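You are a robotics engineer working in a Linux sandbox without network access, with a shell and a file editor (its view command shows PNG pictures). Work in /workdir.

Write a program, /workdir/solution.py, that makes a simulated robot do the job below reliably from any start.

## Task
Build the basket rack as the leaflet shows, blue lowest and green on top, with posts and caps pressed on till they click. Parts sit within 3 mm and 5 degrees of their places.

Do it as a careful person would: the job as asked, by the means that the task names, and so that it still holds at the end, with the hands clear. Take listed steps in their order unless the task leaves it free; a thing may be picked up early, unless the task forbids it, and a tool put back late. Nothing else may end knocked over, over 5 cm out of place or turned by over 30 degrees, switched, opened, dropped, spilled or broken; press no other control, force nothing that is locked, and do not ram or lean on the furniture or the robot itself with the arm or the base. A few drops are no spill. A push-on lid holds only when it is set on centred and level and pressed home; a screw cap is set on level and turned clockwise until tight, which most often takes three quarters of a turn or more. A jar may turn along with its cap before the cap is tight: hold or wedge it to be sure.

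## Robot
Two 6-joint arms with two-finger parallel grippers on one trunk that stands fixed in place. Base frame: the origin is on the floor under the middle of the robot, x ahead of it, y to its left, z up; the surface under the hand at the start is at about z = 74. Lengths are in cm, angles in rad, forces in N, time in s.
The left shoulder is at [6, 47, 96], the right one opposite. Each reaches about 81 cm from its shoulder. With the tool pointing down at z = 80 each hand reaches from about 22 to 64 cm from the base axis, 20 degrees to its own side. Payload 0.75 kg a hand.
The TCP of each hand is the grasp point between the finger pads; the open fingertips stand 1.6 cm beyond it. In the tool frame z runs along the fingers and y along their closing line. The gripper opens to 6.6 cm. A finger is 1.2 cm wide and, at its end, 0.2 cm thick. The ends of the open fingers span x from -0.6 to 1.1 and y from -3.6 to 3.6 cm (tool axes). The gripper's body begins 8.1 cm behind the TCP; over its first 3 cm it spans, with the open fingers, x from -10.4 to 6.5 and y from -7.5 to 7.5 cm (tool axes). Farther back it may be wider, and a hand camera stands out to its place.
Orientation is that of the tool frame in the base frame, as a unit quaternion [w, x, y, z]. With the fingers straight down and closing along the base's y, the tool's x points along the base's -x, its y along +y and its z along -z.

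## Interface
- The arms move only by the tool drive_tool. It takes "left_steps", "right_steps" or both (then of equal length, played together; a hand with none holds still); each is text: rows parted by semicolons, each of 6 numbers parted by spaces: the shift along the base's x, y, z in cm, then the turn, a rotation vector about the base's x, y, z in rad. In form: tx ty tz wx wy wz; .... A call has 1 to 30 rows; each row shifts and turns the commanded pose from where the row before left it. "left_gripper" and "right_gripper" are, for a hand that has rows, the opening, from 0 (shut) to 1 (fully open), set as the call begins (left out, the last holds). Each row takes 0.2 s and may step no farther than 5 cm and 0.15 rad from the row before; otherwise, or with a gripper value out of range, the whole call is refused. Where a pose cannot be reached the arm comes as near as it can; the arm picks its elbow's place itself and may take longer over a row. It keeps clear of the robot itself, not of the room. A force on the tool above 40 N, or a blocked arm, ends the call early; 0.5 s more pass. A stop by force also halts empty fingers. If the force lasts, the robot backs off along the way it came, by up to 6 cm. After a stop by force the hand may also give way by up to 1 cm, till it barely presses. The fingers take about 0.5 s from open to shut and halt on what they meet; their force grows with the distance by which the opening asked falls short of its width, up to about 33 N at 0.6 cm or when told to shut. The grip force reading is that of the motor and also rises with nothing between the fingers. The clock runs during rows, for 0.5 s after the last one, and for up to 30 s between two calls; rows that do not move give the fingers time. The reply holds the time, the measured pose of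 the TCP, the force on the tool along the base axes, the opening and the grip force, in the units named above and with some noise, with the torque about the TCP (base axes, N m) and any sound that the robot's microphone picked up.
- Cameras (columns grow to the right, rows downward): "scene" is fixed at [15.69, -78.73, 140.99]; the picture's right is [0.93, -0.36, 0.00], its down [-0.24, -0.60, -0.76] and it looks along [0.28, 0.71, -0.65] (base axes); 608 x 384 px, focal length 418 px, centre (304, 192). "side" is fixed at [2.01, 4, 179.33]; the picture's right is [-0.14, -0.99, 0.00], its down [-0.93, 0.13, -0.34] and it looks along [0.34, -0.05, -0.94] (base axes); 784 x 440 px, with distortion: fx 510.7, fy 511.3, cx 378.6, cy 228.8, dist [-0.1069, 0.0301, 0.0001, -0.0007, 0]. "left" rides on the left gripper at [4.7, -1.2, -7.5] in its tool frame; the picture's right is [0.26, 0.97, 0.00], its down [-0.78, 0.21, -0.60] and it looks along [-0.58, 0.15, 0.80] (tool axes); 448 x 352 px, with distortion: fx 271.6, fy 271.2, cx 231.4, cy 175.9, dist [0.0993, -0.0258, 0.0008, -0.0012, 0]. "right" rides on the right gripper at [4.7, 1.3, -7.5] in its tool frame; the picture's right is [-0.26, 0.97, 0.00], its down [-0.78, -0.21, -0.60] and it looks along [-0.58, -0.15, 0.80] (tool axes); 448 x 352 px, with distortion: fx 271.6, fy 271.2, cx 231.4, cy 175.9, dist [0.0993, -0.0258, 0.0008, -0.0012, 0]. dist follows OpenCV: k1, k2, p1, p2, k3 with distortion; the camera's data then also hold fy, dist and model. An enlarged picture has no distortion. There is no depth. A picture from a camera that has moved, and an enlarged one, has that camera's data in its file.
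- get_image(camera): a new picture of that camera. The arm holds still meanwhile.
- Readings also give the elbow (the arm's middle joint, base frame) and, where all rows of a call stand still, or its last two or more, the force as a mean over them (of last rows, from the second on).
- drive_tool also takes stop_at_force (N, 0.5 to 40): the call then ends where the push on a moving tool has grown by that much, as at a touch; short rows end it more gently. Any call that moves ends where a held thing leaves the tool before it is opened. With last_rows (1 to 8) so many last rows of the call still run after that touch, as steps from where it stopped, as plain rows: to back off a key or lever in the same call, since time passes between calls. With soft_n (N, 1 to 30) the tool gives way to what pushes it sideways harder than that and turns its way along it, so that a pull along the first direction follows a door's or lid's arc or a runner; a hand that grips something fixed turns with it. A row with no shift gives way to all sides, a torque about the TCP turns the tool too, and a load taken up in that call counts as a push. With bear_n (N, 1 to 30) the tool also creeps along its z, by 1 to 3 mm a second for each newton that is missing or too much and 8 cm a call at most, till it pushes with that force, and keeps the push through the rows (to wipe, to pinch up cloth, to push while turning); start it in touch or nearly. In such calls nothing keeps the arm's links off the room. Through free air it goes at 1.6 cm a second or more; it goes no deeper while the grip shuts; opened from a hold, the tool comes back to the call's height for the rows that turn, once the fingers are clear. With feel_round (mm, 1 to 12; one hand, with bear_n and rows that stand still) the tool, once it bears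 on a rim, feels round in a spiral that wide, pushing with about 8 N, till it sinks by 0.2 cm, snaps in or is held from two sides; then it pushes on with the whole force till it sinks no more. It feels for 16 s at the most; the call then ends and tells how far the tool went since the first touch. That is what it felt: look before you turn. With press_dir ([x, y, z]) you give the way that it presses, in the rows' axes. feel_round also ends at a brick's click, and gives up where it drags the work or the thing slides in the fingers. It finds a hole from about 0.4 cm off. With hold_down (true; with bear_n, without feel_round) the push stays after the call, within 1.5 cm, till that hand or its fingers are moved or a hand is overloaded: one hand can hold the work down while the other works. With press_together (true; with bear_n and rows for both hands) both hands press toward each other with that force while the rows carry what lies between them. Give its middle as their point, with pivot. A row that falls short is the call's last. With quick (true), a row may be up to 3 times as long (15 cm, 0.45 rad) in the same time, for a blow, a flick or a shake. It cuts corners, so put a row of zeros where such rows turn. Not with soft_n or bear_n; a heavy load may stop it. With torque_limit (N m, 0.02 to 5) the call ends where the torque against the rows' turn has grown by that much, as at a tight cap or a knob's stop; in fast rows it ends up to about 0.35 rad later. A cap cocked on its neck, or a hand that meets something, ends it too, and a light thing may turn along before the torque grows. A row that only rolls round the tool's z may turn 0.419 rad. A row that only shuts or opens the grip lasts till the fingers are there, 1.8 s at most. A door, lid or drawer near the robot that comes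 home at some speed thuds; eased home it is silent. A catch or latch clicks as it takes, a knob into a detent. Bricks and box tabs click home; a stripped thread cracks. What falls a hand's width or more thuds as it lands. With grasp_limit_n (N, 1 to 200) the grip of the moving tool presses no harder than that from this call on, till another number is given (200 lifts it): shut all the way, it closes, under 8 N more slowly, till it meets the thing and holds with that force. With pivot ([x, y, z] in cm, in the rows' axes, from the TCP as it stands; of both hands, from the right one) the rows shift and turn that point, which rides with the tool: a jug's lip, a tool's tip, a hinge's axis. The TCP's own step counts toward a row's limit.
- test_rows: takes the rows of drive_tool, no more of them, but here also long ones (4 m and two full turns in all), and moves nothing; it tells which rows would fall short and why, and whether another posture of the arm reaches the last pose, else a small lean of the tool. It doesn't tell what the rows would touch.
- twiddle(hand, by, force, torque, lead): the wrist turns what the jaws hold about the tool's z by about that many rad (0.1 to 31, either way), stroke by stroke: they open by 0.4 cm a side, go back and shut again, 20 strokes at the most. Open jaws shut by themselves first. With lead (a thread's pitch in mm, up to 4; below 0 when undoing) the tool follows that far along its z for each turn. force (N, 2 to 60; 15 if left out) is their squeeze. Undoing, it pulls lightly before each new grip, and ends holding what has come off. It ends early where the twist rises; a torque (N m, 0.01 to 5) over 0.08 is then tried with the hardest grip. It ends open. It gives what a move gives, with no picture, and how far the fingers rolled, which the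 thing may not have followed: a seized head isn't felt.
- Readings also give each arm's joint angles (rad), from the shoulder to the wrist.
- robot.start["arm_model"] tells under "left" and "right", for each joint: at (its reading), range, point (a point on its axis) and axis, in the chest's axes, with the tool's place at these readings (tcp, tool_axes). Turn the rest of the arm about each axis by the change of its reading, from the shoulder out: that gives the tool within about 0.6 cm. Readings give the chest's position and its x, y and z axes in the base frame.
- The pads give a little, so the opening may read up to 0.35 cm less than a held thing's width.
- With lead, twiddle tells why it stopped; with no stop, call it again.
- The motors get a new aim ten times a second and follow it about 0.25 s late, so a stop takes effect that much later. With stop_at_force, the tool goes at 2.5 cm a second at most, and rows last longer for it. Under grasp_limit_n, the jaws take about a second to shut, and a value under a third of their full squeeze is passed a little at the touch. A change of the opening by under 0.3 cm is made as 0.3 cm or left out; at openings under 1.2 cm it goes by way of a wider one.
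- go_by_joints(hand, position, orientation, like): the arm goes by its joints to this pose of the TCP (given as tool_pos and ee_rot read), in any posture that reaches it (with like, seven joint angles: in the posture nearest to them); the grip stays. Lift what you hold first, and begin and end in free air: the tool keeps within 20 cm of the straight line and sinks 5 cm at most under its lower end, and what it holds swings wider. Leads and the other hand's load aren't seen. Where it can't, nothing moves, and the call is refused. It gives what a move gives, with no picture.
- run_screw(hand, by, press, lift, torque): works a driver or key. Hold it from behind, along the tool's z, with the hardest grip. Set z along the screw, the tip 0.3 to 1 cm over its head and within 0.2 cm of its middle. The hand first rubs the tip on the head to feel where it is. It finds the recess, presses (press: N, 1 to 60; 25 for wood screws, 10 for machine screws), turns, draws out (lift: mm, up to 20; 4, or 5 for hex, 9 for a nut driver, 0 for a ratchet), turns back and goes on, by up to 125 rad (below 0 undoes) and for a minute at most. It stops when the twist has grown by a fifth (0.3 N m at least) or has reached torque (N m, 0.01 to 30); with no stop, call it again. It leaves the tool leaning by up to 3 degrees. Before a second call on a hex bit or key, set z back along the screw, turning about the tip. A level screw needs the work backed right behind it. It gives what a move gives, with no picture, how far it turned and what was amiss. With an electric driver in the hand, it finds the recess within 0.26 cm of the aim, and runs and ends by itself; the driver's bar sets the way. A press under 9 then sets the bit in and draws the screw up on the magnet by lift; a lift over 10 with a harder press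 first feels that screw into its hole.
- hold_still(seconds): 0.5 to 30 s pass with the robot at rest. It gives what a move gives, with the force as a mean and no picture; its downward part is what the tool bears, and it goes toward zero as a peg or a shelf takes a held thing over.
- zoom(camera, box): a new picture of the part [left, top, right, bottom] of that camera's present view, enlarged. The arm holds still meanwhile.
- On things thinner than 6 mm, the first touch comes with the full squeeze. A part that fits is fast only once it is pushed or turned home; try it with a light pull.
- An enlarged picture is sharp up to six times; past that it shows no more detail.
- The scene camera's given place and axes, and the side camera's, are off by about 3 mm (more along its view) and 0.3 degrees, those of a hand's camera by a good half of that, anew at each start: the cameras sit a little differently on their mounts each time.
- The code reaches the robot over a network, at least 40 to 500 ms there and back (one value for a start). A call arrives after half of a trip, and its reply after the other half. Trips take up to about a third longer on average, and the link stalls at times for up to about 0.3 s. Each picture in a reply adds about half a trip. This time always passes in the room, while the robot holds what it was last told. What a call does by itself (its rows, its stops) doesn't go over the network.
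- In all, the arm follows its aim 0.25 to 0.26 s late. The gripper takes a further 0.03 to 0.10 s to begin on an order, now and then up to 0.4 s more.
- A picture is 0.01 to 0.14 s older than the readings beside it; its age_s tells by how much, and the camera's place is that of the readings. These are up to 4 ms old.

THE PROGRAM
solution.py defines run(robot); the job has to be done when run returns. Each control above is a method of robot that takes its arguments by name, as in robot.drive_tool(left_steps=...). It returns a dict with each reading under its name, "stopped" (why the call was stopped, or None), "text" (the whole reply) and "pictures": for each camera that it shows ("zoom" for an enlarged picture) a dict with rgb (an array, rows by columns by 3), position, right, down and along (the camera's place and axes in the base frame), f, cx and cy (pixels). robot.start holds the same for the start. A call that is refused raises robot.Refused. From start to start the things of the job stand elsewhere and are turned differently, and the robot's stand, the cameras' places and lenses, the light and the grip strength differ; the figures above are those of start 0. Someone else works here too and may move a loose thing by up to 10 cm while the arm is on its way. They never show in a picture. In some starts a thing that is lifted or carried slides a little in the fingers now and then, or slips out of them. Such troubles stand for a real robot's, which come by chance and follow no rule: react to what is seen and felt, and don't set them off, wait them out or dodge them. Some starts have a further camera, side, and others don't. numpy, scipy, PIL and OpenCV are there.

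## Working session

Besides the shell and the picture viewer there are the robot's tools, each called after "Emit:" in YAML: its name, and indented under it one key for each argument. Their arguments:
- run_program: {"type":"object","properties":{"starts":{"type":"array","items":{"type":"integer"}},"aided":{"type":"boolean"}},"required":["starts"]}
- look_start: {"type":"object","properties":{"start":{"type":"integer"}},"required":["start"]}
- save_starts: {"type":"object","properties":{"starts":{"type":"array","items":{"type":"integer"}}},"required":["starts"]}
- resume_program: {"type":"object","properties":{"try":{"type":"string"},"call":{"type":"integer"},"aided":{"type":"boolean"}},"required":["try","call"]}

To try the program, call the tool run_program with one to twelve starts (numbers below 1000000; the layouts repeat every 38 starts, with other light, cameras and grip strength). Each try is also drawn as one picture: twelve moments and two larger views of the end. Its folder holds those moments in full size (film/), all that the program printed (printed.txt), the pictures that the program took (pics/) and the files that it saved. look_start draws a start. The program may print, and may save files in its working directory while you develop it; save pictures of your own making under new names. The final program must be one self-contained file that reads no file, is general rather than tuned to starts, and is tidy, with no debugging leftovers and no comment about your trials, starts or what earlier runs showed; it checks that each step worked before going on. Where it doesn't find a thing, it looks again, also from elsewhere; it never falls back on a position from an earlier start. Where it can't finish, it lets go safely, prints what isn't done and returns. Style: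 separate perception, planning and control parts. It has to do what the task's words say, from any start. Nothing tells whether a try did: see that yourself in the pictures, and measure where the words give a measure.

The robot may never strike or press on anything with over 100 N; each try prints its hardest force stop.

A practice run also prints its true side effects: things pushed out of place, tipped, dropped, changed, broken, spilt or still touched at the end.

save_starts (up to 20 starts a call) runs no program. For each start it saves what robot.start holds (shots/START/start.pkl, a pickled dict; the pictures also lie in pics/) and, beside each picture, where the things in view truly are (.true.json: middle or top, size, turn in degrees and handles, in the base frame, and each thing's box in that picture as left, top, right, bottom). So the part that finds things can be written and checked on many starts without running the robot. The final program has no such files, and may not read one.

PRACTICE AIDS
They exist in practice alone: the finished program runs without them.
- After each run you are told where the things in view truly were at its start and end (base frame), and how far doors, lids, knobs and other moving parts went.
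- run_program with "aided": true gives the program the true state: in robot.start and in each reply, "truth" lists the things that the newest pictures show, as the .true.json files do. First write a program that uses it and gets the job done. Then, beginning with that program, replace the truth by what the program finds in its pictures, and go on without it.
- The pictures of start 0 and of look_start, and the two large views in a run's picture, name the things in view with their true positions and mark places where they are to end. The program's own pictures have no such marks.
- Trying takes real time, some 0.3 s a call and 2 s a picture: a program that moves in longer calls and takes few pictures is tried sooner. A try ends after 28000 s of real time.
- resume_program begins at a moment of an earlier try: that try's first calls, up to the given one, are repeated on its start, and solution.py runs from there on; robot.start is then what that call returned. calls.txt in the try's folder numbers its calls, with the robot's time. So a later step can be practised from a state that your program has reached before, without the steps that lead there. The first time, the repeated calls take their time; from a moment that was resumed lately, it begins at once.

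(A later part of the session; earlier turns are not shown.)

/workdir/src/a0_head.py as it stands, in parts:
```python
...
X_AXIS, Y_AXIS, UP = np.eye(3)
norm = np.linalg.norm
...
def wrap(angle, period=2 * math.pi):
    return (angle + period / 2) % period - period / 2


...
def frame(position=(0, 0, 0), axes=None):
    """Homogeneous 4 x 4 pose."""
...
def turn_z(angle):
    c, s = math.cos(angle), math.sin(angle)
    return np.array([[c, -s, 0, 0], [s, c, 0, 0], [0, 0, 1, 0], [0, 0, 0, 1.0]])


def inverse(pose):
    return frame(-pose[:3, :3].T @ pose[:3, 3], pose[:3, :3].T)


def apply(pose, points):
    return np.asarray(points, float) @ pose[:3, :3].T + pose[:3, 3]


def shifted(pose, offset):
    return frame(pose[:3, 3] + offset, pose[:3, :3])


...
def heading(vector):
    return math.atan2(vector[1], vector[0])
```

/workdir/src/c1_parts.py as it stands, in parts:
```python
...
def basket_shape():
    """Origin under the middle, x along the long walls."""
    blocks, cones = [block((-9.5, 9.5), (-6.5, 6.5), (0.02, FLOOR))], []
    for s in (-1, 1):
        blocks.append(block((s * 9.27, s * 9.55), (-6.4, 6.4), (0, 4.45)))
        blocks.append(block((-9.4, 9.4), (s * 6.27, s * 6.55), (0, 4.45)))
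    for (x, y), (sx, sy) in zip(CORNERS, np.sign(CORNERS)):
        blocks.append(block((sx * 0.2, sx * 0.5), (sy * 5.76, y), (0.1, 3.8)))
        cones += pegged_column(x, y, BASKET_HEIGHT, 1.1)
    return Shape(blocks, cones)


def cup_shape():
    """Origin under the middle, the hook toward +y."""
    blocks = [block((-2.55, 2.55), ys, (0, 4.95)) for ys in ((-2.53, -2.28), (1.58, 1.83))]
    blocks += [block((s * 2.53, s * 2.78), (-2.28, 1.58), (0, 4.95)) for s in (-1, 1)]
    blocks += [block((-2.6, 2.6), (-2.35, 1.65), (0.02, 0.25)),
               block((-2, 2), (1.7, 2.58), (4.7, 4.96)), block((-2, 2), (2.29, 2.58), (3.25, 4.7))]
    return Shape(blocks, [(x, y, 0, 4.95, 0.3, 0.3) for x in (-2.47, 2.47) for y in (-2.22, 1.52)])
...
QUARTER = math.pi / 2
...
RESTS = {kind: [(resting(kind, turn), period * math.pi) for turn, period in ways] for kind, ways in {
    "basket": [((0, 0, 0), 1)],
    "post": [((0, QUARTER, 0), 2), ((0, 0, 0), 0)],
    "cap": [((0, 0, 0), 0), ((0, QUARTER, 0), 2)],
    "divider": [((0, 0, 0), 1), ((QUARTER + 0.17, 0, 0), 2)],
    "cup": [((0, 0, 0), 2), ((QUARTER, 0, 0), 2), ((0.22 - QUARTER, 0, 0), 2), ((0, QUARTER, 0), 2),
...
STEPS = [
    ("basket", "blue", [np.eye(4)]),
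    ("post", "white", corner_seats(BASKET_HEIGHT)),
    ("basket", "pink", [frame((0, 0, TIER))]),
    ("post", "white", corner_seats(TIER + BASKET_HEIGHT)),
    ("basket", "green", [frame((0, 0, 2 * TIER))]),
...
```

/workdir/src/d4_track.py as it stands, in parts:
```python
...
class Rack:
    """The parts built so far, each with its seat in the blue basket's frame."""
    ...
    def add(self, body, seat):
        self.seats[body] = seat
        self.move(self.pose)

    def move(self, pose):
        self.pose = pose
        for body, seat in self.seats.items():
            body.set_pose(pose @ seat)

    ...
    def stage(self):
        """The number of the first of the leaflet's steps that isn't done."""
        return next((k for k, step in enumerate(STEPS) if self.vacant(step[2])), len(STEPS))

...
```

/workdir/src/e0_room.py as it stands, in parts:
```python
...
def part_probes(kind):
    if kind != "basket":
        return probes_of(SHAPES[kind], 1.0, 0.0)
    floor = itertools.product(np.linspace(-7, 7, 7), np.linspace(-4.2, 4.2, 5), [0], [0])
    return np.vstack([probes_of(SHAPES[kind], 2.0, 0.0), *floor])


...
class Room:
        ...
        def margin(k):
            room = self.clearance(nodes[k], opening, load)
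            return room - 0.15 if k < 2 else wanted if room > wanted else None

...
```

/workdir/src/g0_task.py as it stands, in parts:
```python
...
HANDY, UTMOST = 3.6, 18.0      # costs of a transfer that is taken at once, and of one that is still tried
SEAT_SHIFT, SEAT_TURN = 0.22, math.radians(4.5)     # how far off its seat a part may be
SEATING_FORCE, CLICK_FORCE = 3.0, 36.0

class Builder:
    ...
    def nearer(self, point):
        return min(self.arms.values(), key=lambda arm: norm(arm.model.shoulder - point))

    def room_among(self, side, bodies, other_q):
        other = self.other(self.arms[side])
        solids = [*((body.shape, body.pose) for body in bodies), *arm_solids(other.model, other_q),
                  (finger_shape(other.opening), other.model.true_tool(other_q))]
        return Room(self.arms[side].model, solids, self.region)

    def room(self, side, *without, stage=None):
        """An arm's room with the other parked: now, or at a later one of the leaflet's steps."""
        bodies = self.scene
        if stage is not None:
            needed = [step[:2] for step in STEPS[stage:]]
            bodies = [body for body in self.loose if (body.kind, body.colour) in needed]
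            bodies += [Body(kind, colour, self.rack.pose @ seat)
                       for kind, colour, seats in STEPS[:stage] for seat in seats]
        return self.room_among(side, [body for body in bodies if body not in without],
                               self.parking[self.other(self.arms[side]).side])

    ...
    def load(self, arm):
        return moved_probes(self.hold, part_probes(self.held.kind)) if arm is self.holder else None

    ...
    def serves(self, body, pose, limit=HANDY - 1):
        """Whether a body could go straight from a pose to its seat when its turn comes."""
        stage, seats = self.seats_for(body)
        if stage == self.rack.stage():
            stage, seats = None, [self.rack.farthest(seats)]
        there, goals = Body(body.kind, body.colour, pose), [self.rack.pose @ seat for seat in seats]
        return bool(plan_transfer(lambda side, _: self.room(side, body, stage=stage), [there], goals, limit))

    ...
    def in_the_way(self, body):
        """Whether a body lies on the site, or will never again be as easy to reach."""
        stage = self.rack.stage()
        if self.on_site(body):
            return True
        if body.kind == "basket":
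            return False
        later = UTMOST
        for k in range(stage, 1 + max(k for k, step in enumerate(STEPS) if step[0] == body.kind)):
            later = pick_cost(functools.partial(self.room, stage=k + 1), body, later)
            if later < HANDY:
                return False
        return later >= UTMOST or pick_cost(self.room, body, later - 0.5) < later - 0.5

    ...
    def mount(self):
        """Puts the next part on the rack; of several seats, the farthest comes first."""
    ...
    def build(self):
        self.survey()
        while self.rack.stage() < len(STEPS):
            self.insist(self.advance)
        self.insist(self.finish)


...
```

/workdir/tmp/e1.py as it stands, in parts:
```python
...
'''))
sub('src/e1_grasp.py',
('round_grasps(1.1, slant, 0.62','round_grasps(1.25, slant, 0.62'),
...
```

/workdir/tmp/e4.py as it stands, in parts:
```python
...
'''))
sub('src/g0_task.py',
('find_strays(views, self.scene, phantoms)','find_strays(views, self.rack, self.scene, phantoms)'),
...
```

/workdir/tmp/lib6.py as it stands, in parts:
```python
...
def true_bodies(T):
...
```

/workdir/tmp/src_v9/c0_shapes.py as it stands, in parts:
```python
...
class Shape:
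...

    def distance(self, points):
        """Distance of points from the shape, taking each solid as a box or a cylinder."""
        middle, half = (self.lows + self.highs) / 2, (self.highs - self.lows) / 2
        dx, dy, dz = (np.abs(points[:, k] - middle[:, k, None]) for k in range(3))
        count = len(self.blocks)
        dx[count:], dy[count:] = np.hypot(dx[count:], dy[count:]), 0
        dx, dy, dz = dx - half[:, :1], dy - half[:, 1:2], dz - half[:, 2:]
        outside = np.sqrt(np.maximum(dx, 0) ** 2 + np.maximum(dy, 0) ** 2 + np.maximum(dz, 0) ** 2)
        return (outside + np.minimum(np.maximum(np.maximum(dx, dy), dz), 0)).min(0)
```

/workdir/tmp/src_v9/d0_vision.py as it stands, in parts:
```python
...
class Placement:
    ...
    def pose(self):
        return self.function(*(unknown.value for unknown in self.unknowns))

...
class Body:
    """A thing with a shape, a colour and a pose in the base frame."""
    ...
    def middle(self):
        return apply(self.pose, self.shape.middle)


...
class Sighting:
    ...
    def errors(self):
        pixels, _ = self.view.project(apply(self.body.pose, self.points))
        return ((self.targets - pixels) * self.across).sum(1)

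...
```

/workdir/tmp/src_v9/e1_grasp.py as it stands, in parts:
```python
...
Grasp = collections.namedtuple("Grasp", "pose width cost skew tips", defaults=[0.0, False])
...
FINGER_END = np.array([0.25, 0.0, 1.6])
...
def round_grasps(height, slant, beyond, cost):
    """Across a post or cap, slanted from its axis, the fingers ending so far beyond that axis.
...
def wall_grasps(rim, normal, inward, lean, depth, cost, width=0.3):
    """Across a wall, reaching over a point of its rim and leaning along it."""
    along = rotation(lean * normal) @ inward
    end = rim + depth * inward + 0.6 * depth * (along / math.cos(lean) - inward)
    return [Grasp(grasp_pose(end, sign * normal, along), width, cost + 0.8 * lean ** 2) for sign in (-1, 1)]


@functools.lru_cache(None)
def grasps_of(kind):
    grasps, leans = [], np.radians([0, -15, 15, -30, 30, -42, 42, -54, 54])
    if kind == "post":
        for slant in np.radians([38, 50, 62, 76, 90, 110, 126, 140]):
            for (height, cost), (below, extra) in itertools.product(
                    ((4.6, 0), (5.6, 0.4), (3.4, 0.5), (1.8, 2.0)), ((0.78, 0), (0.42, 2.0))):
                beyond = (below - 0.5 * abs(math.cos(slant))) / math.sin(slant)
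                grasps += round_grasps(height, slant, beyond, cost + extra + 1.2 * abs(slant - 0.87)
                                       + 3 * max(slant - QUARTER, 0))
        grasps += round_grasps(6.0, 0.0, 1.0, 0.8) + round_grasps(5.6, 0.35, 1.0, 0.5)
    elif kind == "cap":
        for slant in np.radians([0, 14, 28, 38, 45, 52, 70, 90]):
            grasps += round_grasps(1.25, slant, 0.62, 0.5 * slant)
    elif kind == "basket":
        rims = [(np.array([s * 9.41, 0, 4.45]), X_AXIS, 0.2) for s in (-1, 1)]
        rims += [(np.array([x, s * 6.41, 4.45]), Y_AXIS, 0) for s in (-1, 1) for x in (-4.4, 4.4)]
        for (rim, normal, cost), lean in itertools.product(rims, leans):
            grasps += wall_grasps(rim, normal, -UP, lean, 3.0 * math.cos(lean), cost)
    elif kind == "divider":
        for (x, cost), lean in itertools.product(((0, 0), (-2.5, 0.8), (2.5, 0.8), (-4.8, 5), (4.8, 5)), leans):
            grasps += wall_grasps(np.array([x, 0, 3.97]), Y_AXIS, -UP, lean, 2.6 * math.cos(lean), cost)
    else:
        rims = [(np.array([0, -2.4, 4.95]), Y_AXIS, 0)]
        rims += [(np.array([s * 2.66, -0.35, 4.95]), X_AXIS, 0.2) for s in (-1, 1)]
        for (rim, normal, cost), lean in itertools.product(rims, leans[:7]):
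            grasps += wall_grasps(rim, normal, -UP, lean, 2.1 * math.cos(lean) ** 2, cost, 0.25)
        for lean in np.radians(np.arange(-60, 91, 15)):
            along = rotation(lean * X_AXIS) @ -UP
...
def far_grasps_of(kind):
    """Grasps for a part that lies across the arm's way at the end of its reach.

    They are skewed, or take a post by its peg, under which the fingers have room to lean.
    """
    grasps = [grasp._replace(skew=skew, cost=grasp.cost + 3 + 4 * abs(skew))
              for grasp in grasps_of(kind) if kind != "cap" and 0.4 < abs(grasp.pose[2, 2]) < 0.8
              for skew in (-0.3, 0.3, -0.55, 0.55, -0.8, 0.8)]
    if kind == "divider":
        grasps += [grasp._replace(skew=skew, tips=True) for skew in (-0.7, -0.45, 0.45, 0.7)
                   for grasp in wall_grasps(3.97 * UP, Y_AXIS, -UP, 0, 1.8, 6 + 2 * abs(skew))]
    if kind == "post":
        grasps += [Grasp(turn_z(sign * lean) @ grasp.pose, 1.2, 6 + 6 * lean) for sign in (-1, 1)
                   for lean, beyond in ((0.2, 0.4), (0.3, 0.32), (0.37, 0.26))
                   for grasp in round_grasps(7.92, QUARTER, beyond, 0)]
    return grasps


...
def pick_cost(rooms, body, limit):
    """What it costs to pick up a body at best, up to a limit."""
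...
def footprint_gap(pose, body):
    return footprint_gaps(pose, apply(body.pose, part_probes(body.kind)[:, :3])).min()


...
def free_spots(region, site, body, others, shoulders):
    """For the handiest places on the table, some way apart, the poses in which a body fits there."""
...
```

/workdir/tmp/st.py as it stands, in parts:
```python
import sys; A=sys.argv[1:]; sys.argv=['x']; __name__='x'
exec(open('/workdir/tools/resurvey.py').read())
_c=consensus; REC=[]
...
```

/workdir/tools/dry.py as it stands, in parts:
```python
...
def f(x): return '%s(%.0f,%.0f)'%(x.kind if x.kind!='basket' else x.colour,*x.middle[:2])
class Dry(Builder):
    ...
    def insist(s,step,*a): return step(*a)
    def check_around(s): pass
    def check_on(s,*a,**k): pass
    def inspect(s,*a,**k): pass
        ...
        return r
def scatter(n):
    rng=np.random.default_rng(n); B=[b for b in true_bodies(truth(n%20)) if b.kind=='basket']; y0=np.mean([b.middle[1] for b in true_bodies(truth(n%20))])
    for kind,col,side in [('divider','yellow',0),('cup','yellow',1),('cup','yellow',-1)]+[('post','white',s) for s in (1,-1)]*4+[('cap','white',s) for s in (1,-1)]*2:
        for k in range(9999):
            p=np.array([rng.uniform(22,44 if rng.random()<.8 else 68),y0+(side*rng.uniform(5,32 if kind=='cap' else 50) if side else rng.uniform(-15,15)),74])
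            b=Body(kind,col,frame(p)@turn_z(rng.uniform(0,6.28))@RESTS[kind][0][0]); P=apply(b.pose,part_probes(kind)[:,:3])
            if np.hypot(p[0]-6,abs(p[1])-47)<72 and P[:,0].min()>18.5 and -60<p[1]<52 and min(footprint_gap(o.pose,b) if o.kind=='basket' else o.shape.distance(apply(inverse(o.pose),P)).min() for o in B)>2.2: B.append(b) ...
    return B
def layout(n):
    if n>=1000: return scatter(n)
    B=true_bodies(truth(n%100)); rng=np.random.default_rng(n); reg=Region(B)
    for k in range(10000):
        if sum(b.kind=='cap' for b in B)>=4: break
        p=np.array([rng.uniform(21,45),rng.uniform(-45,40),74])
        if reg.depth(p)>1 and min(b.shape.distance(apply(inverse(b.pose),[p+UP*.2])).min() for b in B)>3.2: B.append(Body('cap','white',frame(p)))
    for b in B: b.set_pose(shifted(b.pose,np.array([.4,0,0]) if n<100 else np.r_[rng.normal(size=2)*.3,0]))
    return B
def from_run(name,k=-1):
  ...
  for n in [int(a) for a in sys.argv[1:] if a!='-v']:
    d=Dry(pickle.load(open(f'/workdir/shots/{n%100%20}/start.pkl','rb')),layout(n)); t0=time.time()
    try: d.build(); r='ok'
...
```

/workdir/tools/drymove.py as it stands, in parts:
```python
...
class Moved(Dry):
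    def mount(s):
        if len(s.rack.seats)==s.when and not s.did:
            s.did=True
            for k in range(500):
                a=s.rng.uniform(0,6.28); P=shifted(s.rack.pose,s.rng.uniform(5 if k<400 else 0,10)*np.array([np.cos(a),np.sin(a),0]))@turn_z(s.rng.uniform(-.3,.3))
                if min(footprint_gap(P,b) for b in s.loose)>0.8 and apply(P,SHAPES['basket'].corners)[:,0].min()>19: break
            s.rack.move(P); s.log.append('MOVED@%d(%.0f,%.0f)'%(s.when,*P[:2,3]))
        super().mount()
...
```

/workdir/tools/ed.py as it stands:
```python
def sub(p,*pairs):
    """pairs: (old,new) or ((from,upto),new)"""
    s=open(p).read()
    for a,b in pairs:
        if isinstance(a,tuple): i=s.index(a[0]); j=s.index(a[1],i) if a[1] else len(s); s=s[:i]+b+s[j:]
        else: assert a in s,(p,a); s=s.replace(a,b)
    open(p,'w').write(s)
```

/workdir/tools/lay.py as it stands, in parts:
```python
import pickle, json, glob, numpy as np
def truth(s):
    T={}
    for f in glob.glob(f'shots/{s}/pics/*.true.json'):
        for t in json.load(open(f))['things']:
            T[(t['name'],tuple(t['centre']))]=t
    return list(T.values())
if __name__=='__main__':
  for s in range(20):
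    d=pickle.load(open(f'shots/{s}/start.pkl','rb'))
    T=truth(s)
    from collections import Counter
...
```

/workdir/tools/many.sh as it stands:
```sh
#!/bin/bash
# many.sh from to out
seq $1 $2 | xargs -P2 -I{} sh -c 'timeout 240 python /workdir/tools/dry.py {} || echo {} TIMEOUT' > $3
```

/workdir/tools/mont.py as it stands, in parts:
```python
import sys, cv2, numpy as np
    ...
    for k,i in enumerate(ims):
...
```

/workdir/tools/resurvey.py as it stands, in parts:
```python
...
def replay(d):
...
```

```bash
cd /workdir && sed -n 340,362p runs/023_start29/calls.txt | tr '\n' ';'; echo; sed -n 694,716p runs/023_start29/calls.txt | tr '\n' ';'; ls runs/023_start29/pics | grep png | sort -n | tail -42 | tr '\n' ' '
```

```text
340 490.0 s drive_tool;341 494.4 s drive_tool;342 494.7 s zoom;343 495.1 s zoom;344 495.5 s zoom;345 496.0 s zoom;346 496.4 s zoom;347 496.8 s zoom;348 497.2 s zoom;349 499.1 s drive_tool;350 500.5 s drive_tool;351 501.6 s drive_tool;352 503.9 s drive_tool;353 505.7 s hold_still;354 507.4 s hold_still;355 508.4 s go_by_joints;356 509.4 s go_by_joints;357 514.1 s drive_tool;358 517.5 s drive_tool;359 517.7 s zoom;360 518.1 s zoom;361 518.5 s zoom;362 522.4 s drive_tool;
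694 975.6 s drive_tool;695 976.8 s drive_tool;696 978.3 s drive_tool;697 981.3 s hold_still;698 983.1 s hold_still;699 984.1 s go_by_joints;700 985.1 s go_by_joints;701 989.5 s drive_tool;702 993.7 s drive_tool;703 993.9 s zoom;704 994.3 s zoom;705 994.7 s zoom;706 999.4 s drive_tool;707 999.7 s zoom;708 1000.1 s zoom;709 1000.5 s zoom;710 1003.8 s hold_still;711 1005.6 s hold_still;712 1007.1 s drive_tool;713 1008.1 s go_by_joints;714 1009.1 s go_by_joints;715 1011.3 s drive_tool;716 1015.7 s drive_tool;720_zoom.png 721_zoom.png 722_zoom.png 723_zoom.png 731_zoom.png 732_zoom.png 733_zoom.png 734_zoom.png 737_zoom.png 738_zoom.png 739_zoom.png 740_zoom.png 757_zoom.png 758_zoom.png 759_zoom.png 761_zoom.png 762_zoom.png 763_zoom.png 771_zoom.png 772_zoom.png 773_zoom.png 775_zoom.png 776_zoom.png 777_zoom.png 786_zoom.png 787_zoom.png 788_zoom.png 790_zoom.png 791_zoom.png 792_zoom.png 800_zoom.png 801_zoom.png 802_zoom.png 804_zoom.png 805_zoom.png 806_zoom.png 814_zoom.png 815_zoom.png 816_zoom.png 819_zoom.png 820_zoom.png 821_zoom.png 
```

```bash
cd /workdir && P=runs/023_start29/pics; python tools/mont.py tmp/m.png 3 0.9 $P/757_zoom.png $P/761_zoom.png $P/763_zoom.png; cat > /tmp/s.py <<'EOF'
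exec(open('/workdir/tools/dry.py').read().split("if __name__")[0])
for n in range(30):
    T=truth(n); B=true_bodies(T)
    V=np.vstack([apply(b.pose,b.shape.vertices) for b in B])
    r=[(min(np.hypot(b.middle[0]-6,b.middle[1]-s) for s in(47,-47)),f(b)) for b in B]
    print(n,len(B),'x %.0f..%.0f y %.0f..%.0f'%(V[:,0].min(),V[:,0].max(),V[:,1].min(),V[:,1].max()),' '.join('%s:%.0f'%(b,a) for a,b in r[:3]),'|',' '.join('%s:%.0f'%(b,a) for a,b in sorted(r[3:])[::-1][:2]))
EOF
python /tmp/s.py
```

```text
0 16 x 22..64 y -45..42 blue(52,-7):61 pink(53,21):54 green(54,-30):50 | post(37,1):55 cap(37,-10):48
1 16 x 21..63 y -46..52 blue(48,11):56 pink(53,38):48 green(54,-15):58 | cap(37,-10):48 post(50,-41):44
2 16 x 26..78 y -63..35 blue(57,-14):60 pink(53,9):60 green(66,-47):61 | post(63,-31):59 post(37,6):51
3 16 x 28..72 y -44..54 blue(55,1):67 pink(54,32):50 green(62,-25):60 | divider(34,-0):55 post(57,-39):52
4 16 x 27..71 y -49..46 blue(52,-7):61 pink(55,23):55 green(60,-36):55 | cap(64,9):70 cap(41,0):58
5 16 x 24..69 y -52..46 blue(49,1):63 pink(53,34):49 green(59,-40):53 | post(67,22):66 post(60,-23):59
6 16 x 28..77 y -51..44 blue(57,4):67 pink(55,24):54 green(64,-32):60 | divider(66,-8):72 post(39,1):57
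7 16 x 21..78 y -42..49 blue(47,-2):61 pink(48,28):46 green(65,-30):62 | post(53,11):59 cap(42,13):50
8 16 x 28..79 y -53..46 blue(55,-2):66 pink(61,32):57 green(66,-29):63 | cap(61,15):64 cap(43,0):59
9 16 x 18..59 y -44..50 blue(42,-0):59 pink(46,34):42 green(50,-32):47 | post(53,20):54 post(46,-15):51
10 16 x 28..68 y -46..46 blue(52,-2):64 pink(55,28):53 green(50,-37):46 | cap(67,-11):71 post(65,-19):65
11 16 x 27..76 y -47..43 blue(59,-2):69 pink(57,26):55 green(64,-29):61 | post(54,12):59 post(40,2):56
12 16 x 28..68 y -36..53 blue(57,12):62 pink(59,38):54 green(57,-25):55 | post(54,-4):65 cup(40,-5):54
13 16 x 21..69 y -56..43 blue(50,-4):61 pink(48,26):47 green(58,-38):52 | post(56,-20):56 post(35,-1):54
14 16 x 26..77 y -38..55 blue(56,12):61 pink(55,44):49 green(69,-28):66 | post(62,-4):70 cap(53,-9):60
15 16 x 26..72 y -55..39 blue(51,-6):61 pink(54,23):54 green(61,-43):55 | post(60,-20):60 post(36,-1):54
16 16 x 27..71 y -52..41 blue(55,-4):65 pink(53,33):49 green(62,-33):58 | post(60,14):63 post(51,14):56
17 16 x 21..64 y -58..43 blue(49,-1):63 pink(54,24):54 green(53,-24):52 | cap(27,-2):50 post(38,18):44
18 16 x 22..71 y -50..44 blue(49,6):59 pink(52,34):48 green(59,-30):56 | post(64,-10):69 cap(39,-12):48
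19 16 x 22..69 y -47..54 blue(50,-0):64 pink(54,35):50 green(57,-27):55 | cap(58,12):63 post(48,14):53
20 16 x 21..70 y -39..43 blue(51,5):62 pink(52,33):48 green(58,-22):58 | post(56,21):57 post(46,20):49
21 16 x 21..71 y -41..58 blue(48,11):55 pink(53,38):48 green(63,-21):62 | cap(63,11):67 post(33,-0):54
22 16 x 22..73 y -57..38 blue(62,-20):62 pink(54,25):53 green(57,-47):51 | post(57,2):68 post(46,4):59
23 16 x 26..74 y -49..48 blue(53,-5):63 pink(59,24):58 green(63,-30):60 | cap(35,-5):51 post(56,41):51
24 16 x 28..76 y -49..37 blue(52,-2):64 pink(58,24):57 green(64,-31):60 | post(63,5):71 post(64,-5):71
25 16 x 32..84 y -34..53 blue(63,11):68 pink(63,38):58 green(73,-15):74 | cap(46,2):60 post(48,8):57
26 16 x 28..75 y -49..38 blue(52,-2):64 pink(54,27):52 green(64,-33):59 | post(65,-4):73 post(61,-18):62
27 16 x 22..63 y -57..43 blue(51,-5):62 pink(54,20):55 green(53,-45):47 | cap(40,1):57 cap(53,-20):54
28 16 x 23..72 y -54..46 blue(54,6):63 pink(55,34):51 green(60,-36):55 | post(57,-20):58 cap(37,-2):55
29 16 x 23..74 y -52..49 blue(56,6):65 pink(48,28):46 green(62,-26):60 | cap(58,-12):62 cup(42,-10):51
```

View /workdir/tmp/m.png

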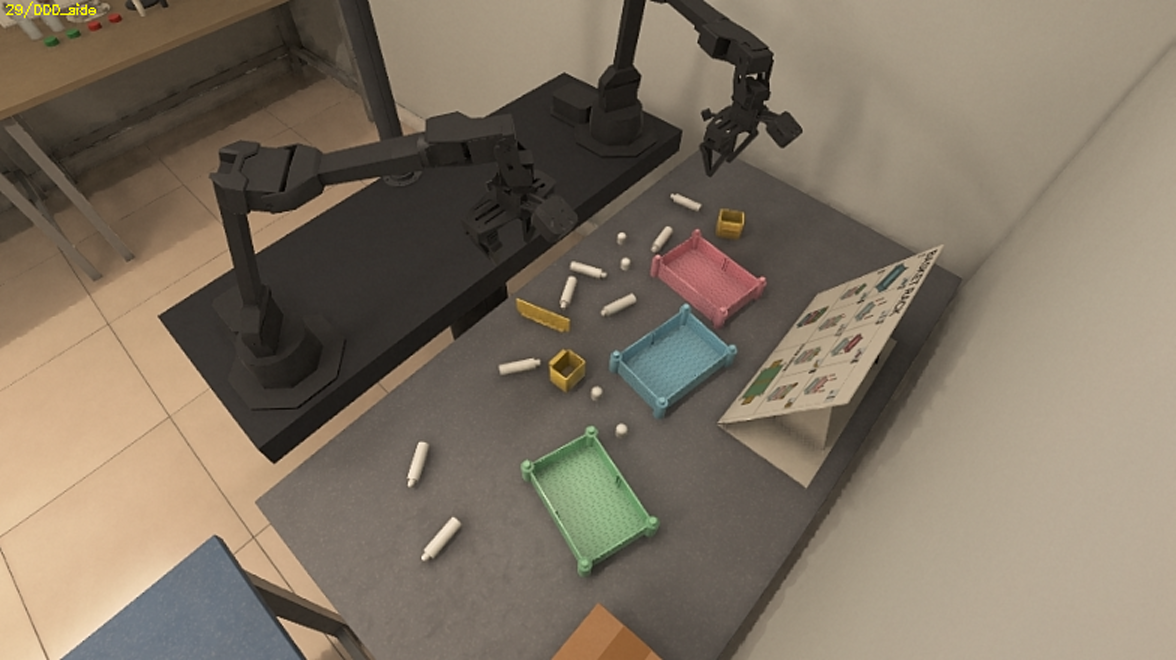

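```bash
cd /workdir; cat tools/resurvey.py; python tools/mont.py tmp/m.png 1 1.5 shots/29/pics/000_side.png
```

```text
# replays the survey of recorded runs.  usage: resurvey.py [-v] rundirs...
exec(open('/workdir/tools/lib.py').read())
import json
from lay import truth
V='-v' in sys.argv
def pic(d,name):
    p=json.load(open(f'{d}/pics/{name}.json')); p['rgb']=cv2.imread(f'{d}/pics/{name}.png')[...,::-1].copy(); return p
def f(x): return '%s(%.0f,%.0f)'%(x.kind if x.kind!='basket' else x.colour,*x.middle[:2])
def setup(d):
    n=int(d.split('start')[1]); st=dict(pickle.load(open(f'{d}/state.pkl','rb'))['start']) if os.path.exists(f'{d}/state.pkl') else pickle.load(open(f'/workdir/shots/{n}/start.pkl','rb'))
    names=sorted((os.path.basename(x)[:-5] for x in glob.glob(f'{d}/pics/*zoom.json')),key=lambda x:int(x.split('_')[0]))
    class R:
        start=st
        def zoom(s,**k): return {'pictures':{'zoom':pic(d,names.pop(0))}}
    arms={h:Arm(R(),h) for h in SIDES}
    for a in arms.values(): a.read_q=PARKED.copy()
    return n,arms,Eyes(R(),arms)
def replay(d):
    n,arms,eyes=setup(d); S=Survey(); T=true_bodies(truth(n%38))
    def add(v,t=False):
        old=set(S.bodies); S.add(v,t)
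        if V: print('   ',v.name,len(S.postponed),[f(b) for b in S.bodies if b not in old])
    for c in eyes.fixed: add(eyes.look(c),True)
    for h,a in arms.items():
        for q in SURVEY_POSTURES: a.read_q=q*a.model.signs; add(eyes.look(h))
        a.read_q=PARKED.copy()
    pre=S.bodies; t0=time.time(); S.review(); t0=time.time()-t0
    near=lambda b,L: min([norm(b.middle-o.middle) for o in L if o.kind==b.kind]+[99])
    print(d[5:],'%.1fs'%t0,len(S.bodies),'turned',[f(b) for b in S.bodies for t in T if b.kind==t.kind and norm(b.middle-t.middle)<1 and b.kind in('post','cup') and (b.pose[:3,:3]*t.pose[:3,:3]).sum(0)[2 if b.kind=='post' else 0]<.98],'postponed',len(S.postponed),'dropped',[f(b) for b in pre if near(b,S.bodies)>1],'not found',[f(b) for b in T if near(b,S.bodies)>1],missing_from(S.bodies),'maxerr %.2f'%max(near(b,S.bodies) for b in T if near(b,S.bodies)<1))
    return S,T
if __name__=='__main__':
    for d in sys.argv[1:]:
        if d!='-v': replay(d)
```

View /workdir/tmp/m.png

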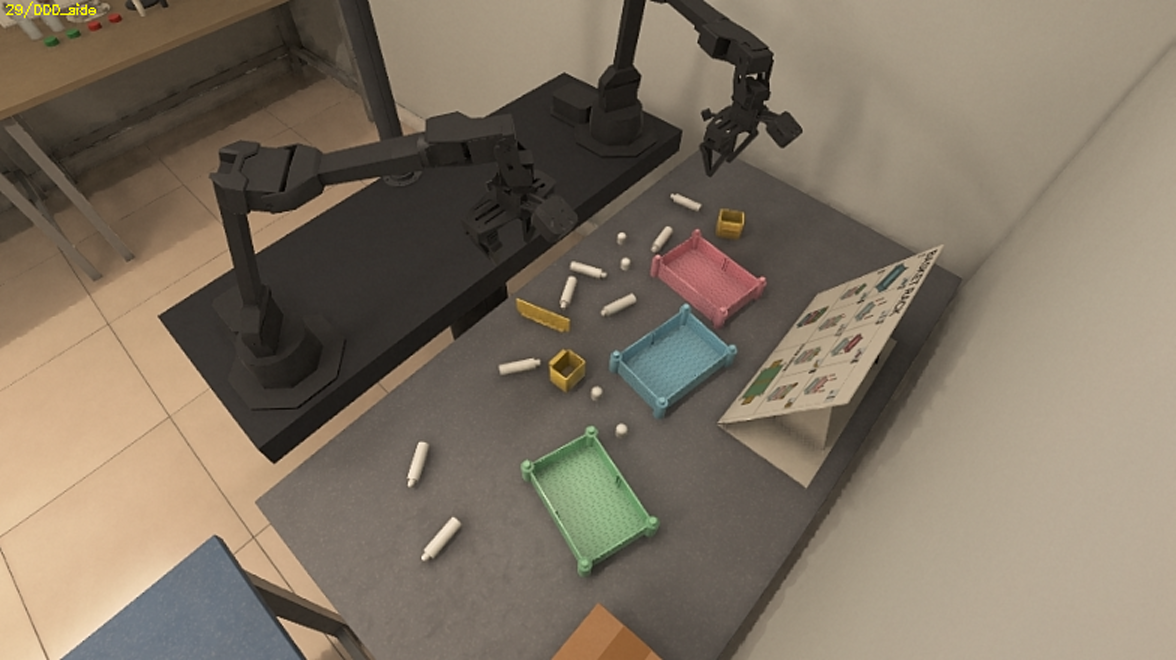

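```bash
cd /workdir && cat > tools/savesurvey.py <<'EOF'
# replays surveys and stores bodies + arm errors in tmp/survey_N.pkl
import sys; A=sys.argv[1:]; __name__='x'
exec(open('/workdir/tools/resurvey.py').read())
_s=setup
def setup(d):
    global ARMS; r=_s(d); ARMS=r[1]; return r
for d in A:
    S,T=replay(d); n=int(d.split('start')[1])
    pickle.dump(dict(B=[(b.kind,b.colour,b.pose) for b in S.bodies],e={h:a.model.errors.value for h,a in ARMS.items()}),open(f'/workdir/tmp/survey_{n%38}.pkl','wb'))
EOF
ls -d runs/023_start2? | xargs -P2 -n5 python tools/savesurvey.py
cat > /tmp/d29.py <<'EOF'
exec(open('/workdir/tools/dry.py').read().split("if __name__")[0])
n=int(sys.argv[1]); s=pickle.load(open(f'/workdir/tmp/survey_{n}.pkl','rb'))
class D(Dry):
    def make_room(s):
        st=s.rack.stage()
        for b in s.loose:
            if b.kind=='cap' and b.middle[0]>45: print(st,f(b),'now %.1f'%pick_cost(s.room,b,UTMOST),'later',['%.1f'%pick_cost(functools.partial(s.room,stage=k+1),b,UTMOST) for k in range(st,6)],s.in_the_way(b), st==1 and s.serves(b,b.pose,HANDY+1))
        super().make_room()
d=D(pickle.load(open(f'/workdir/shots/{n}/start.pkl','rb')),[Body(*x) for x in s['B']])
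for h,a in d.arms.items(): a.model.errors.value[12:]=s['e'][h][12:]
try: d.build()
except Setback as e: print(e)
print('; '.join(d.log))
EOF
python /tmp/d29.py 29; python /tmp/d29.py 25 | tail -2
```

```text
023_start25 4.6s 18 turned [] postponed 0 dropped ['post(25,40)'] not found [] [] maxerr 0.33
023_start26 4.6s 18 turned [] postponed 0 dropped ['cap(30,17)', 'post(39,33)'] not found [] [] maxerr 0.62
023_start27 5.0s 18 turned [] postponed 0 dropped ['post(18,-46)', 'post(79,-55)'] not found [] [] maxerr 0.36
023_start28 6.2s 18 turned [] postponed 0 dropped ['post(80,-67)', 'post(78,-64)', 'post(81,-55)', 'cap(44,33)', 'post(19,40)', 'post(18,-45)', 'post(18,-55)'] not found [] [] maxerr 0.41
023_start29 4.7s 18 turned [] postponed 0 dropped ['post(80,-54)', 'cap(78,-46)'] not found [] [] maxerr 0.34
023_start20 6.9s 18 turned [] postponed 0 dropped ['post(67,12)', 'post(81,8)', 'post(67,45)', 'post(69,28)', 'post(18,-7)', 'post(18,-13)', 'post(18,2)'] not found [] [] maxerr 0.45
023_start21 5.2s 18 turned [] postponed 0 dropped ['post(78,-47)', 'post(78,-39)', 'post(19,-45)'] not found [] [] maxerr 0.15
023_start22 5.2s 18 turned [] postponed 0 dropped ['post(78,-0)', 'post(80,-55)', 'post(68,4)'] not found [] [] maxerr 0.28
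023_start23 4.2s 18 turned ['post(35,-35)', 'post(30,-33)'] postponed 0 dropped [] not found [] [] maxerr 0.41
023_start24 4.1s 18 turned [] postponed 0 dropped ['post(30,27)'] not found [] [] maxerr 0.48
0 cap(50,-10) now 0.7 later ['0.7', '18.0', '18.0', '18.0', '1.7', '1.7'] False False
0 cap(58,-13) now 1.3 later ['1.3', '1.3', '1.3', '1.3', '0.5', '0.5'] False False
1 cap(50,-10) now 0.7 later ['18.0', '18.0', '18.0', '1.7', '1.7'] False True
1 cap(58,-13) now 1.3 later ['1.3', '1.3', '1.3', '0.5', '0.5'] False True
2 cap(50,-10) now 18.0 later ['18.0', '18.0', '1.7', '1.7'] False False
2 cap(58,-13) now 1.3 later ['1.3', '1.3', '0.5', '0.5'] False False
3 cap(50,-10) now 18.0 later ['18.0', '1.7', '1.7'] False False
3 cap(58,-13) now 1.3 later ['1.3', '0.5', '0.5'] False False
4 cap(50,-10) now 18.0 later ['1.7', '1.7'] False False
4 cap(58,-13) now 1.3 later ['0.5', '0.5'] False False
5 cap(50,-10) now 1.7 later ['1.7'] False False
5 cap(58,-13) now 0.5 later ['0.5'] False False
site(40,0); 0A divider(29,-4)>40,-25; 0A cup(42,-11)>44,-32; 0A post(39,9)>52,44; 1A post(34,-15)>33,-22; 2A post(29,5)>48,-40
no grasp on the basket is in reach
site(40,3); 0A divider(36,8)>48,44; post(48,8) l 4.0(1.7+1.1); 0A post(48,8)>51,36; 0A cap(35,-3)>45,-22; 0A cap(46,2)>51,26; 0A cap(41,-6)>48,-40; 4G green(73,-15)>NO; 4L green(73,-15)>NO
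```

```bash
cd /workdir; cp /tmp/d29.py tools/drysurvey.py; cat > tools/reach.py <<'EOF'
# farthest distance from the right shoulder at which a part can be picked, by yaw relative to the arm's way
exec(open('/workdir/tools/dry.py').read().split("if __name__")[0])
d=Dry(pickle.load(open('/workdir/shots/25/start.pkl','rb')),[]); d.loose=[]; d.rack=Rack(np.eye(4)); d.region=None
a=0.45
for kind in sys.argv[1:]:
    rest,period=RESTS[kind][0]; out=[]
    for yaw in np.arange(0,max(np.degrees(period),1),10 if period<4 else 15):
        def cost(r):
            b=Body(kind,'white',frame((6+r*np.cos(a),-47+r*np.sin(a),74))@turn_z(a+np.radians(yaw))@rest)
            return pick_cost(d.room,b,UTMOST)
        r=66
        while r<86 and cost(r)<UTMOST: r+=1
        out.append('%d:%d'%(yaw,r-1))
    print(kind,' '.join(out),flush=True)
EOF
python tools/reach.py basket cap divider & python tools/reach.py post cup; wait; python - <<'EOF'
exec(open('/workdir/tools/lib.py').read())
import collections
C=collections.defaultdict(set)
for g in grasps_of('basket'):
    e=apply(g.pose,FINGER_END); z=g.pose[:3,2]
    if e[0]>0 and (e[1]>0 or e[0]>9): C['short' if e[0]>9 else 'long'].add(round(np.degrees(np.arcsin(z[0]+z[1]))))
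print({k:sorted(v) for k,v in C.items()})
EOF
```

```text
basket 0:75 10:76 20:77 30:76 40:77 50:76 60:75 70:74 80:72 90:71 100:72 110:74 120:75 130:76 140:77 150:76 160:77 170:76
cap 0:72
divider 0:77 10:78 20:78 30:77 40:77 50:76 60:75 70:73 80:71 90:72 100:71 110:73 120:75 130:76 140:77 150:77 160:78 170:78
post 0:76 15:75 30:75 45:74 60:73 75:70 90:72 105:72 120:73 135:74 150:75 165:75 180:75 195:75 210:75 225:74 240:73 255:72 270:72 285:70 300:73 315:74 330:75 345:75
cup 0:72 15:72 30:71 45:68 60:71 75:73 90:72 105:73 120:71 135:68 150:71 165:72 180:72 195:72 210:72 225:70 240:72 255:74 270:73 285:74 300:72 315:70 330:72 345:72
{'short': [-42, -30, -15, 0, 15, 30, 42], 'long': [-42, -30, -15, 0, 15, 30]}
```

```bash
cd /workdir && cat > /tmp/e.py <<'EOF'
exec(open('/workdir/tools/ed.py').read())
sub('src/c0_shapes.py',
('''    def distance(self, points):
''','''    def grown(self, margin):
        """The shape with its distances shortened by a margin."""
        shape = copy.copy(self)
        shape.lows, shape.highs, shape.radius = self.lows - margin, self.highs + margin, self.radius + 2 * margin
        return shape

    def distance(self, points):
'''))
sub('src/e1_grasp.py',
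('''@functools.lru_cache(None)
def grasps_of(kind):''','''def tipping_grasps(rim, inward, depth):
    """Across a wall, slanting in over its rim; the shutting fingers tip the part up off the table."""
    return [grasp._replace(skew=sign * skew, tips=True) for skew in (0.3, 0.45, 0.58, 0.7, 0.88)
            for sign, grasp in zip((1, -1), wall_grasps(rim, inward, -UP, 0, depth, 5 + 5 * skew))]


@functools.lru_cache(None)
def grasps_of(kind):'''),
(('''    if kind == "divider":
        grasps += [grasp._replace''','''    if kind == "post":
        grasps += [Grasp(turn_z'''),'''    for s in (-1, 1):
        if kind == "divider":
            grasps += tipping_grasps(3.97 * UP, s * Y_AXIS, 1.8)
        elif kind == "basket":
            grasps += tipping_grasps(np.array([s * 9.41, 0, 4.45]), -s * X_AXIS, 2.4)
            for x in (-2.5, 2.5):
                grasps += tipping_grasps(np.array([x, s * 6.41, 4.45]), -s * Y_AXIS, 2.4)
        elif kind == "cup":
            grasps += tipping_grasps(np.array([s * 2.66, -0.35, 4.95]), -s * X_AXIS, 1.8)
    if kind == "cup":
        grasps += tipping_grasps(np.array([0, -2.4, 4.95]), Y_AXIS, 1.8)
    if kind == "cap":
        for slant, beyond in itertools.product(np.radians([47, 49, 51]), (0.62, 0.35)):
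            grasps += round_grasps(1.25, slant, beyond, 6 - 5 * beyond)
'''),
('They are skewed, or take a post by its peg, under which the fingers have room to lean.','They are skewed or shallow, or take a post by its peg, under which the fingers have room to lean.'))
sub('src/g0_task.py',
('''SEATING_FORCE, CLICK_FORCE''','''DRIFT = 1.5             # by so much the rack may creep while it is being built
SEATING_FORCE, CLICK_FORCE'''),
(('    def room(self, side, *without','        return self.room_among(side, [body for body in bodies if body not in without]'),
'''    def room(self, side, *without, stage=None, drift=0.0):
        """An arm's room with the other parked: now, or at a later step, with leeway for the rack's drift."""
        bodies = self.scene
        if stage is not None:
            bodies = [Body(kind, colour, self.rack.pose @ seat)
                      for kind, colour, seats in STEPS[:stage] for seat in seats]
            for body in bodies:
                body.shape = body.shape.grown(drift)
            needed = [step[:2] for step in STEPS[stage:]]
            bodies += [body for body in self.loose if (body.kind, body.colour) in needed]
'''),
('functools.partial(self.room, stage=k + 1)','functools.partial(self.room, stage=k + 1, drift=DRIFT)'))
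sub('tools/dry.py',
(('def scatter(n):','def layout(n):'),'''def scatter(n):
    rng=np.random.default_rng(n); B=[]
    G=frame((np.clip(rng.normal(0,5),-8,11),rng.uniform(-12,12),0))@turn_z(rng.normal(0,.06))
    def ok(b,reach):
        P=apply(b.pose,part_probes(b.kind)[:,:3]); p=b.middle
        return np.hypot(p[0]-6,abs(p[1])-47)<reach and P[:,0].min()>18.5 and -60<p[1]<55 and min([footprint_gap(o.pose,b) if o.kind=='basket' else o.shape.distance(apply(inverse(o.pose),P)).min() for o in B]+[9])>2.0
    for col,x,y,sd in (('blue',52,0,2),('pink',53,28,3),('green',60,-31,5)):
        for k in range(9999):
            b=Body('basket',col,G@frame((x+rng.normal()*sd,y+rng.normal()*sd,74))@turn_z(rng.uniform(0,3.14) if col=='green' or rng.random()<.3 else QUARTER+rng.normal()*.15))
            if ok(b,76): B.append(b); break
    for kind,col,side in [('divider','yellow',0),('cup','yellow',1),('cup','yellow',-1)]+[('post','white',s) for s in (1,-1)]*4+[('cap','white',s) for s in (1,-1)]*2:
        for k in range(9999):
            p=np.array([rng.uniform(26,44 if rng.random()<.75 else 68),side*rng.uniform(2,30 if kind=='cap' else 48) if side else rng.uniform(-15,15),74])
            b=Body(kind,col,G@frame(p)@turn_z(rng.uniform(0,6.28))@RESTS[kind][0][0])
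            if ok(b,72.5): B.append(b); break
    return B
'''),
('''    def check_around(s): pass
''','''    def mount(s):
        if getattr(s,'rng',None) is None: s.rng=np.random.default_rng(int(abs(s.loose[0].pose[0,3])*1e3))
        s.rack.move(shifted(s.rack.pose,np.r_[s.rng.normal(size=2)*.17,0])@turn_z(s.rng.normal()*.005)); super().mount()
    def check_around(s): pass
'''),
("{n%100%20}/start.pkl","{n%100%30}/start.pkl"),
('''    B=true_bodies(truth(n%100)); rng''','''    if n<100 and os.path.exists(f'/workdir/tmp/survey_{n}.pkl'): return [Body(*x) for x in pickle.load(open(f'/workdir/tmp/survey_{n}.pkl','rb'))['B']]
    B=true_bodies(truth(n%100)); rng'''))
EOF
python /tmp/e.py; python tools/reach.py basket cap divider cup & python tools/dry.py 25 29; wait
```

```text
basket 0:81 10:82 20:81 30:78 40:77 50:76 60:77 70:79 80:80 90:78 100:80 110:79 120:77 130:76 140:77 150:78 160:81 170:82
cap 0:73
divider 0:77 10:78 20:78 30:77 40:77 50:76 60:75 70:73 80:73 90:72 100:73 110:73 120:75 130:76 140:77 150:77 160:78 170:78
cup 0:75 15:76 30:73 45:69 60:71 75:73 90:72 105:73 120:71 135:69 150:73 165:76 180:75 195:76 210:73 225:70 240:73 255:75 270:74 285:75 300:73 315:70 330:73 345:76
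25 ok 18s cpu, 314s travel site(40,3); 0A divider(36,8)>48,44; post(48,8) l 4.0(1.6+1.1); 0A post(48,8)>51,36; 0A cap(35,-3)>45,-22; 0A cap(46,2)>51,26; 0A cap(41,-6)>48,-40; 2A post(37,21)>39,22; green(73,-15) r 8.4(1.1+0.0); 4G green(73,-15)>57,-28; 7A cup(37,-12)>39,-22
29 ok 20s cpu, 321s travel site(40,0); 0A divider(29,-4)>40,-25; 0A cup(42,-11)>44,-32; 0A post(39,9)>52,44; 0A post(34,-15)>33,-22; 0A post(29,5)>48,-38; 0A cap(50,-10)>56,-38; 1A post(28,13)>45,16
```

```bash
cd /workdir && tools/many.sh 1000 1119 tmp/many_v10.txt; grep -c " ok " tmp/many_v10.txt; grep -v " ok " tmp/many_v10.txt | cut -c1-420
```

```text
Still running in the background as job /tmp/bash_jobs.1000/7ee65e8b8ef8 (pid 11802).
```

```bash
cat /tmp/bash_jobs.1000/7ee65e8b8ef8/stdout
```

```text
117
1050 FAIL Setback('no grasp on the basket is in reach') in insist/advance/mount/mount/fetch 15s cpu, 193s travel site(39,0); 0A divider(44,0)>46,-37; 0A post(51,-6)>39,-26; 0A cap(47,10)>34,22; 1A post(49,-14)>40,-43; 1A cap(54,3)>52,32; post(53,-24) r 5.4(2.1+0.0); 3G post(53,-24)>48,-43; post(70,52) l 7.1(2.8+0.0); 3G post(70,52)>48,48; 4G green(68,-12)>NO; 4L green(68,-12)>NO
1063 FAIL Setback('no grasp on the post is in reach') in insist/advance/mount/mount/fetch 12s cpu, 166s travel site(36,0); 0A divider(34,-6)>45,-31; 0A post(74,25)>NO; 0A post(36,-0)>46,-37; 0A post(74,25)>NO; 0A post(39,9)>39,23; 0A post(74,25)>NO; 0A cap(32,2)>48,-44; 0A post(74,25)>NO; 1A post(43,-18)>48,-22; 1A post(74,25)>NO; 1G cup(35,-15)>56,-42; 2A post(74,25)>NO; 3A post(74,25)>NO; 3G post(74,25)>NO; 3L post
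1093 FAIL Setback('no grasp on the basket is in reach') in insist/advance/set_base/fetch 7s cpu, 44s travel site(42,-2); 0A divider(41,6)>48,-40; 0A post(41,-16)>42,-40; 0A post(41,-9)>57,-25; 0A cap(50,-6)>51,48; 0G blue(66,-3)>NO; 0L blue(66,-3)>NO
```

```bash
cd /workdir && cat > tools/why.py <<'EOF'
# why a body can't be picked in a failed dry run
exec(open('/workdir/tools/dry.py').read().split("if __name__")[0])
for n in map(int,sys.argv[1:]):
    d=Dry(pickle.load(open(f'/workdir/shots/{n%100%30}/start.pkl','rb')),layout(n))
    try: d.build(); print(n,'ok'); continue
    except Setback as e: pass
    b=min(d.loose,key=lambda b:norm(b.middle-d.focus)); sh=d.nearer(b.middle).model.shoulder
    print(n,f(b),'r %.1f'%norm((b.middle-sh)[:2]),'rel yaw %.0f'%np.degrees(wrap(heading(b.pose[:3,2 if b.kind=='post' else 0])-heading(b.middle-sh))),[f(o) for o in d.loose if o is not b and norm(o.middle-b.middle)<14+b.shape.radius+o.shape.radius])
    print('  cost',pick_cost(d.room,b,UTMOST),'no loose',pick_cost(lambda s,_:d.room(s,*d.loose),b,UTMOST),'no rack',pick_cost(lambda s,_:d.room(s,b,*d.rack.seats),b,UTMOST))
    sp=list(free_spots(d.region,d.rack.pose,b,[o for o in d.scene if o is not b],[a.model.shoulder for a in d.arms.values()])); print('  spots',[s[0][:2,3].round().tolist() for s in sp[:8]])
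    d.region=None; print('  no region',pick_cost(d.room,b,UTMOST))
EOF
python tools/why.py 1050 1093 & python tools/why.py 1063; wait
```

```text
1063 post(74,25) r 71.4 rel yaw -80 []
  cost 18.0 no loose 18.0 no rack 18.0
  spots [[42.0, 36.0], [44.0, 44.0], [38.0, 24.0], [44.0, 29.0], [50.0, 38.0], [51.0, 30.0], [58.0, 42.0], [48.0, 23.0]]
  no region 18.0
1050 green(68,-12) r 71.6 rel yaw 124 ['divider(46,-37)', 'cup(47,-25)']
  cost 1.246990207607805 no loose 1.246990207607805 no rack 1.246990207607805
  spots [[57.0, 44.0]]
  no region 1.246990207607805
1093 blue(66,-3) r 74.8 rel yaw 68 ['pink(64,28)', 'green(69,-31)', 'cup(49,-29)', 'post(44,18)', 'post(57,-25)']
  cost 8.79845329672998 no loose 8.79845329672998 no rack 8.79845329672998
  spots []
  no region 8.79845329672998
```

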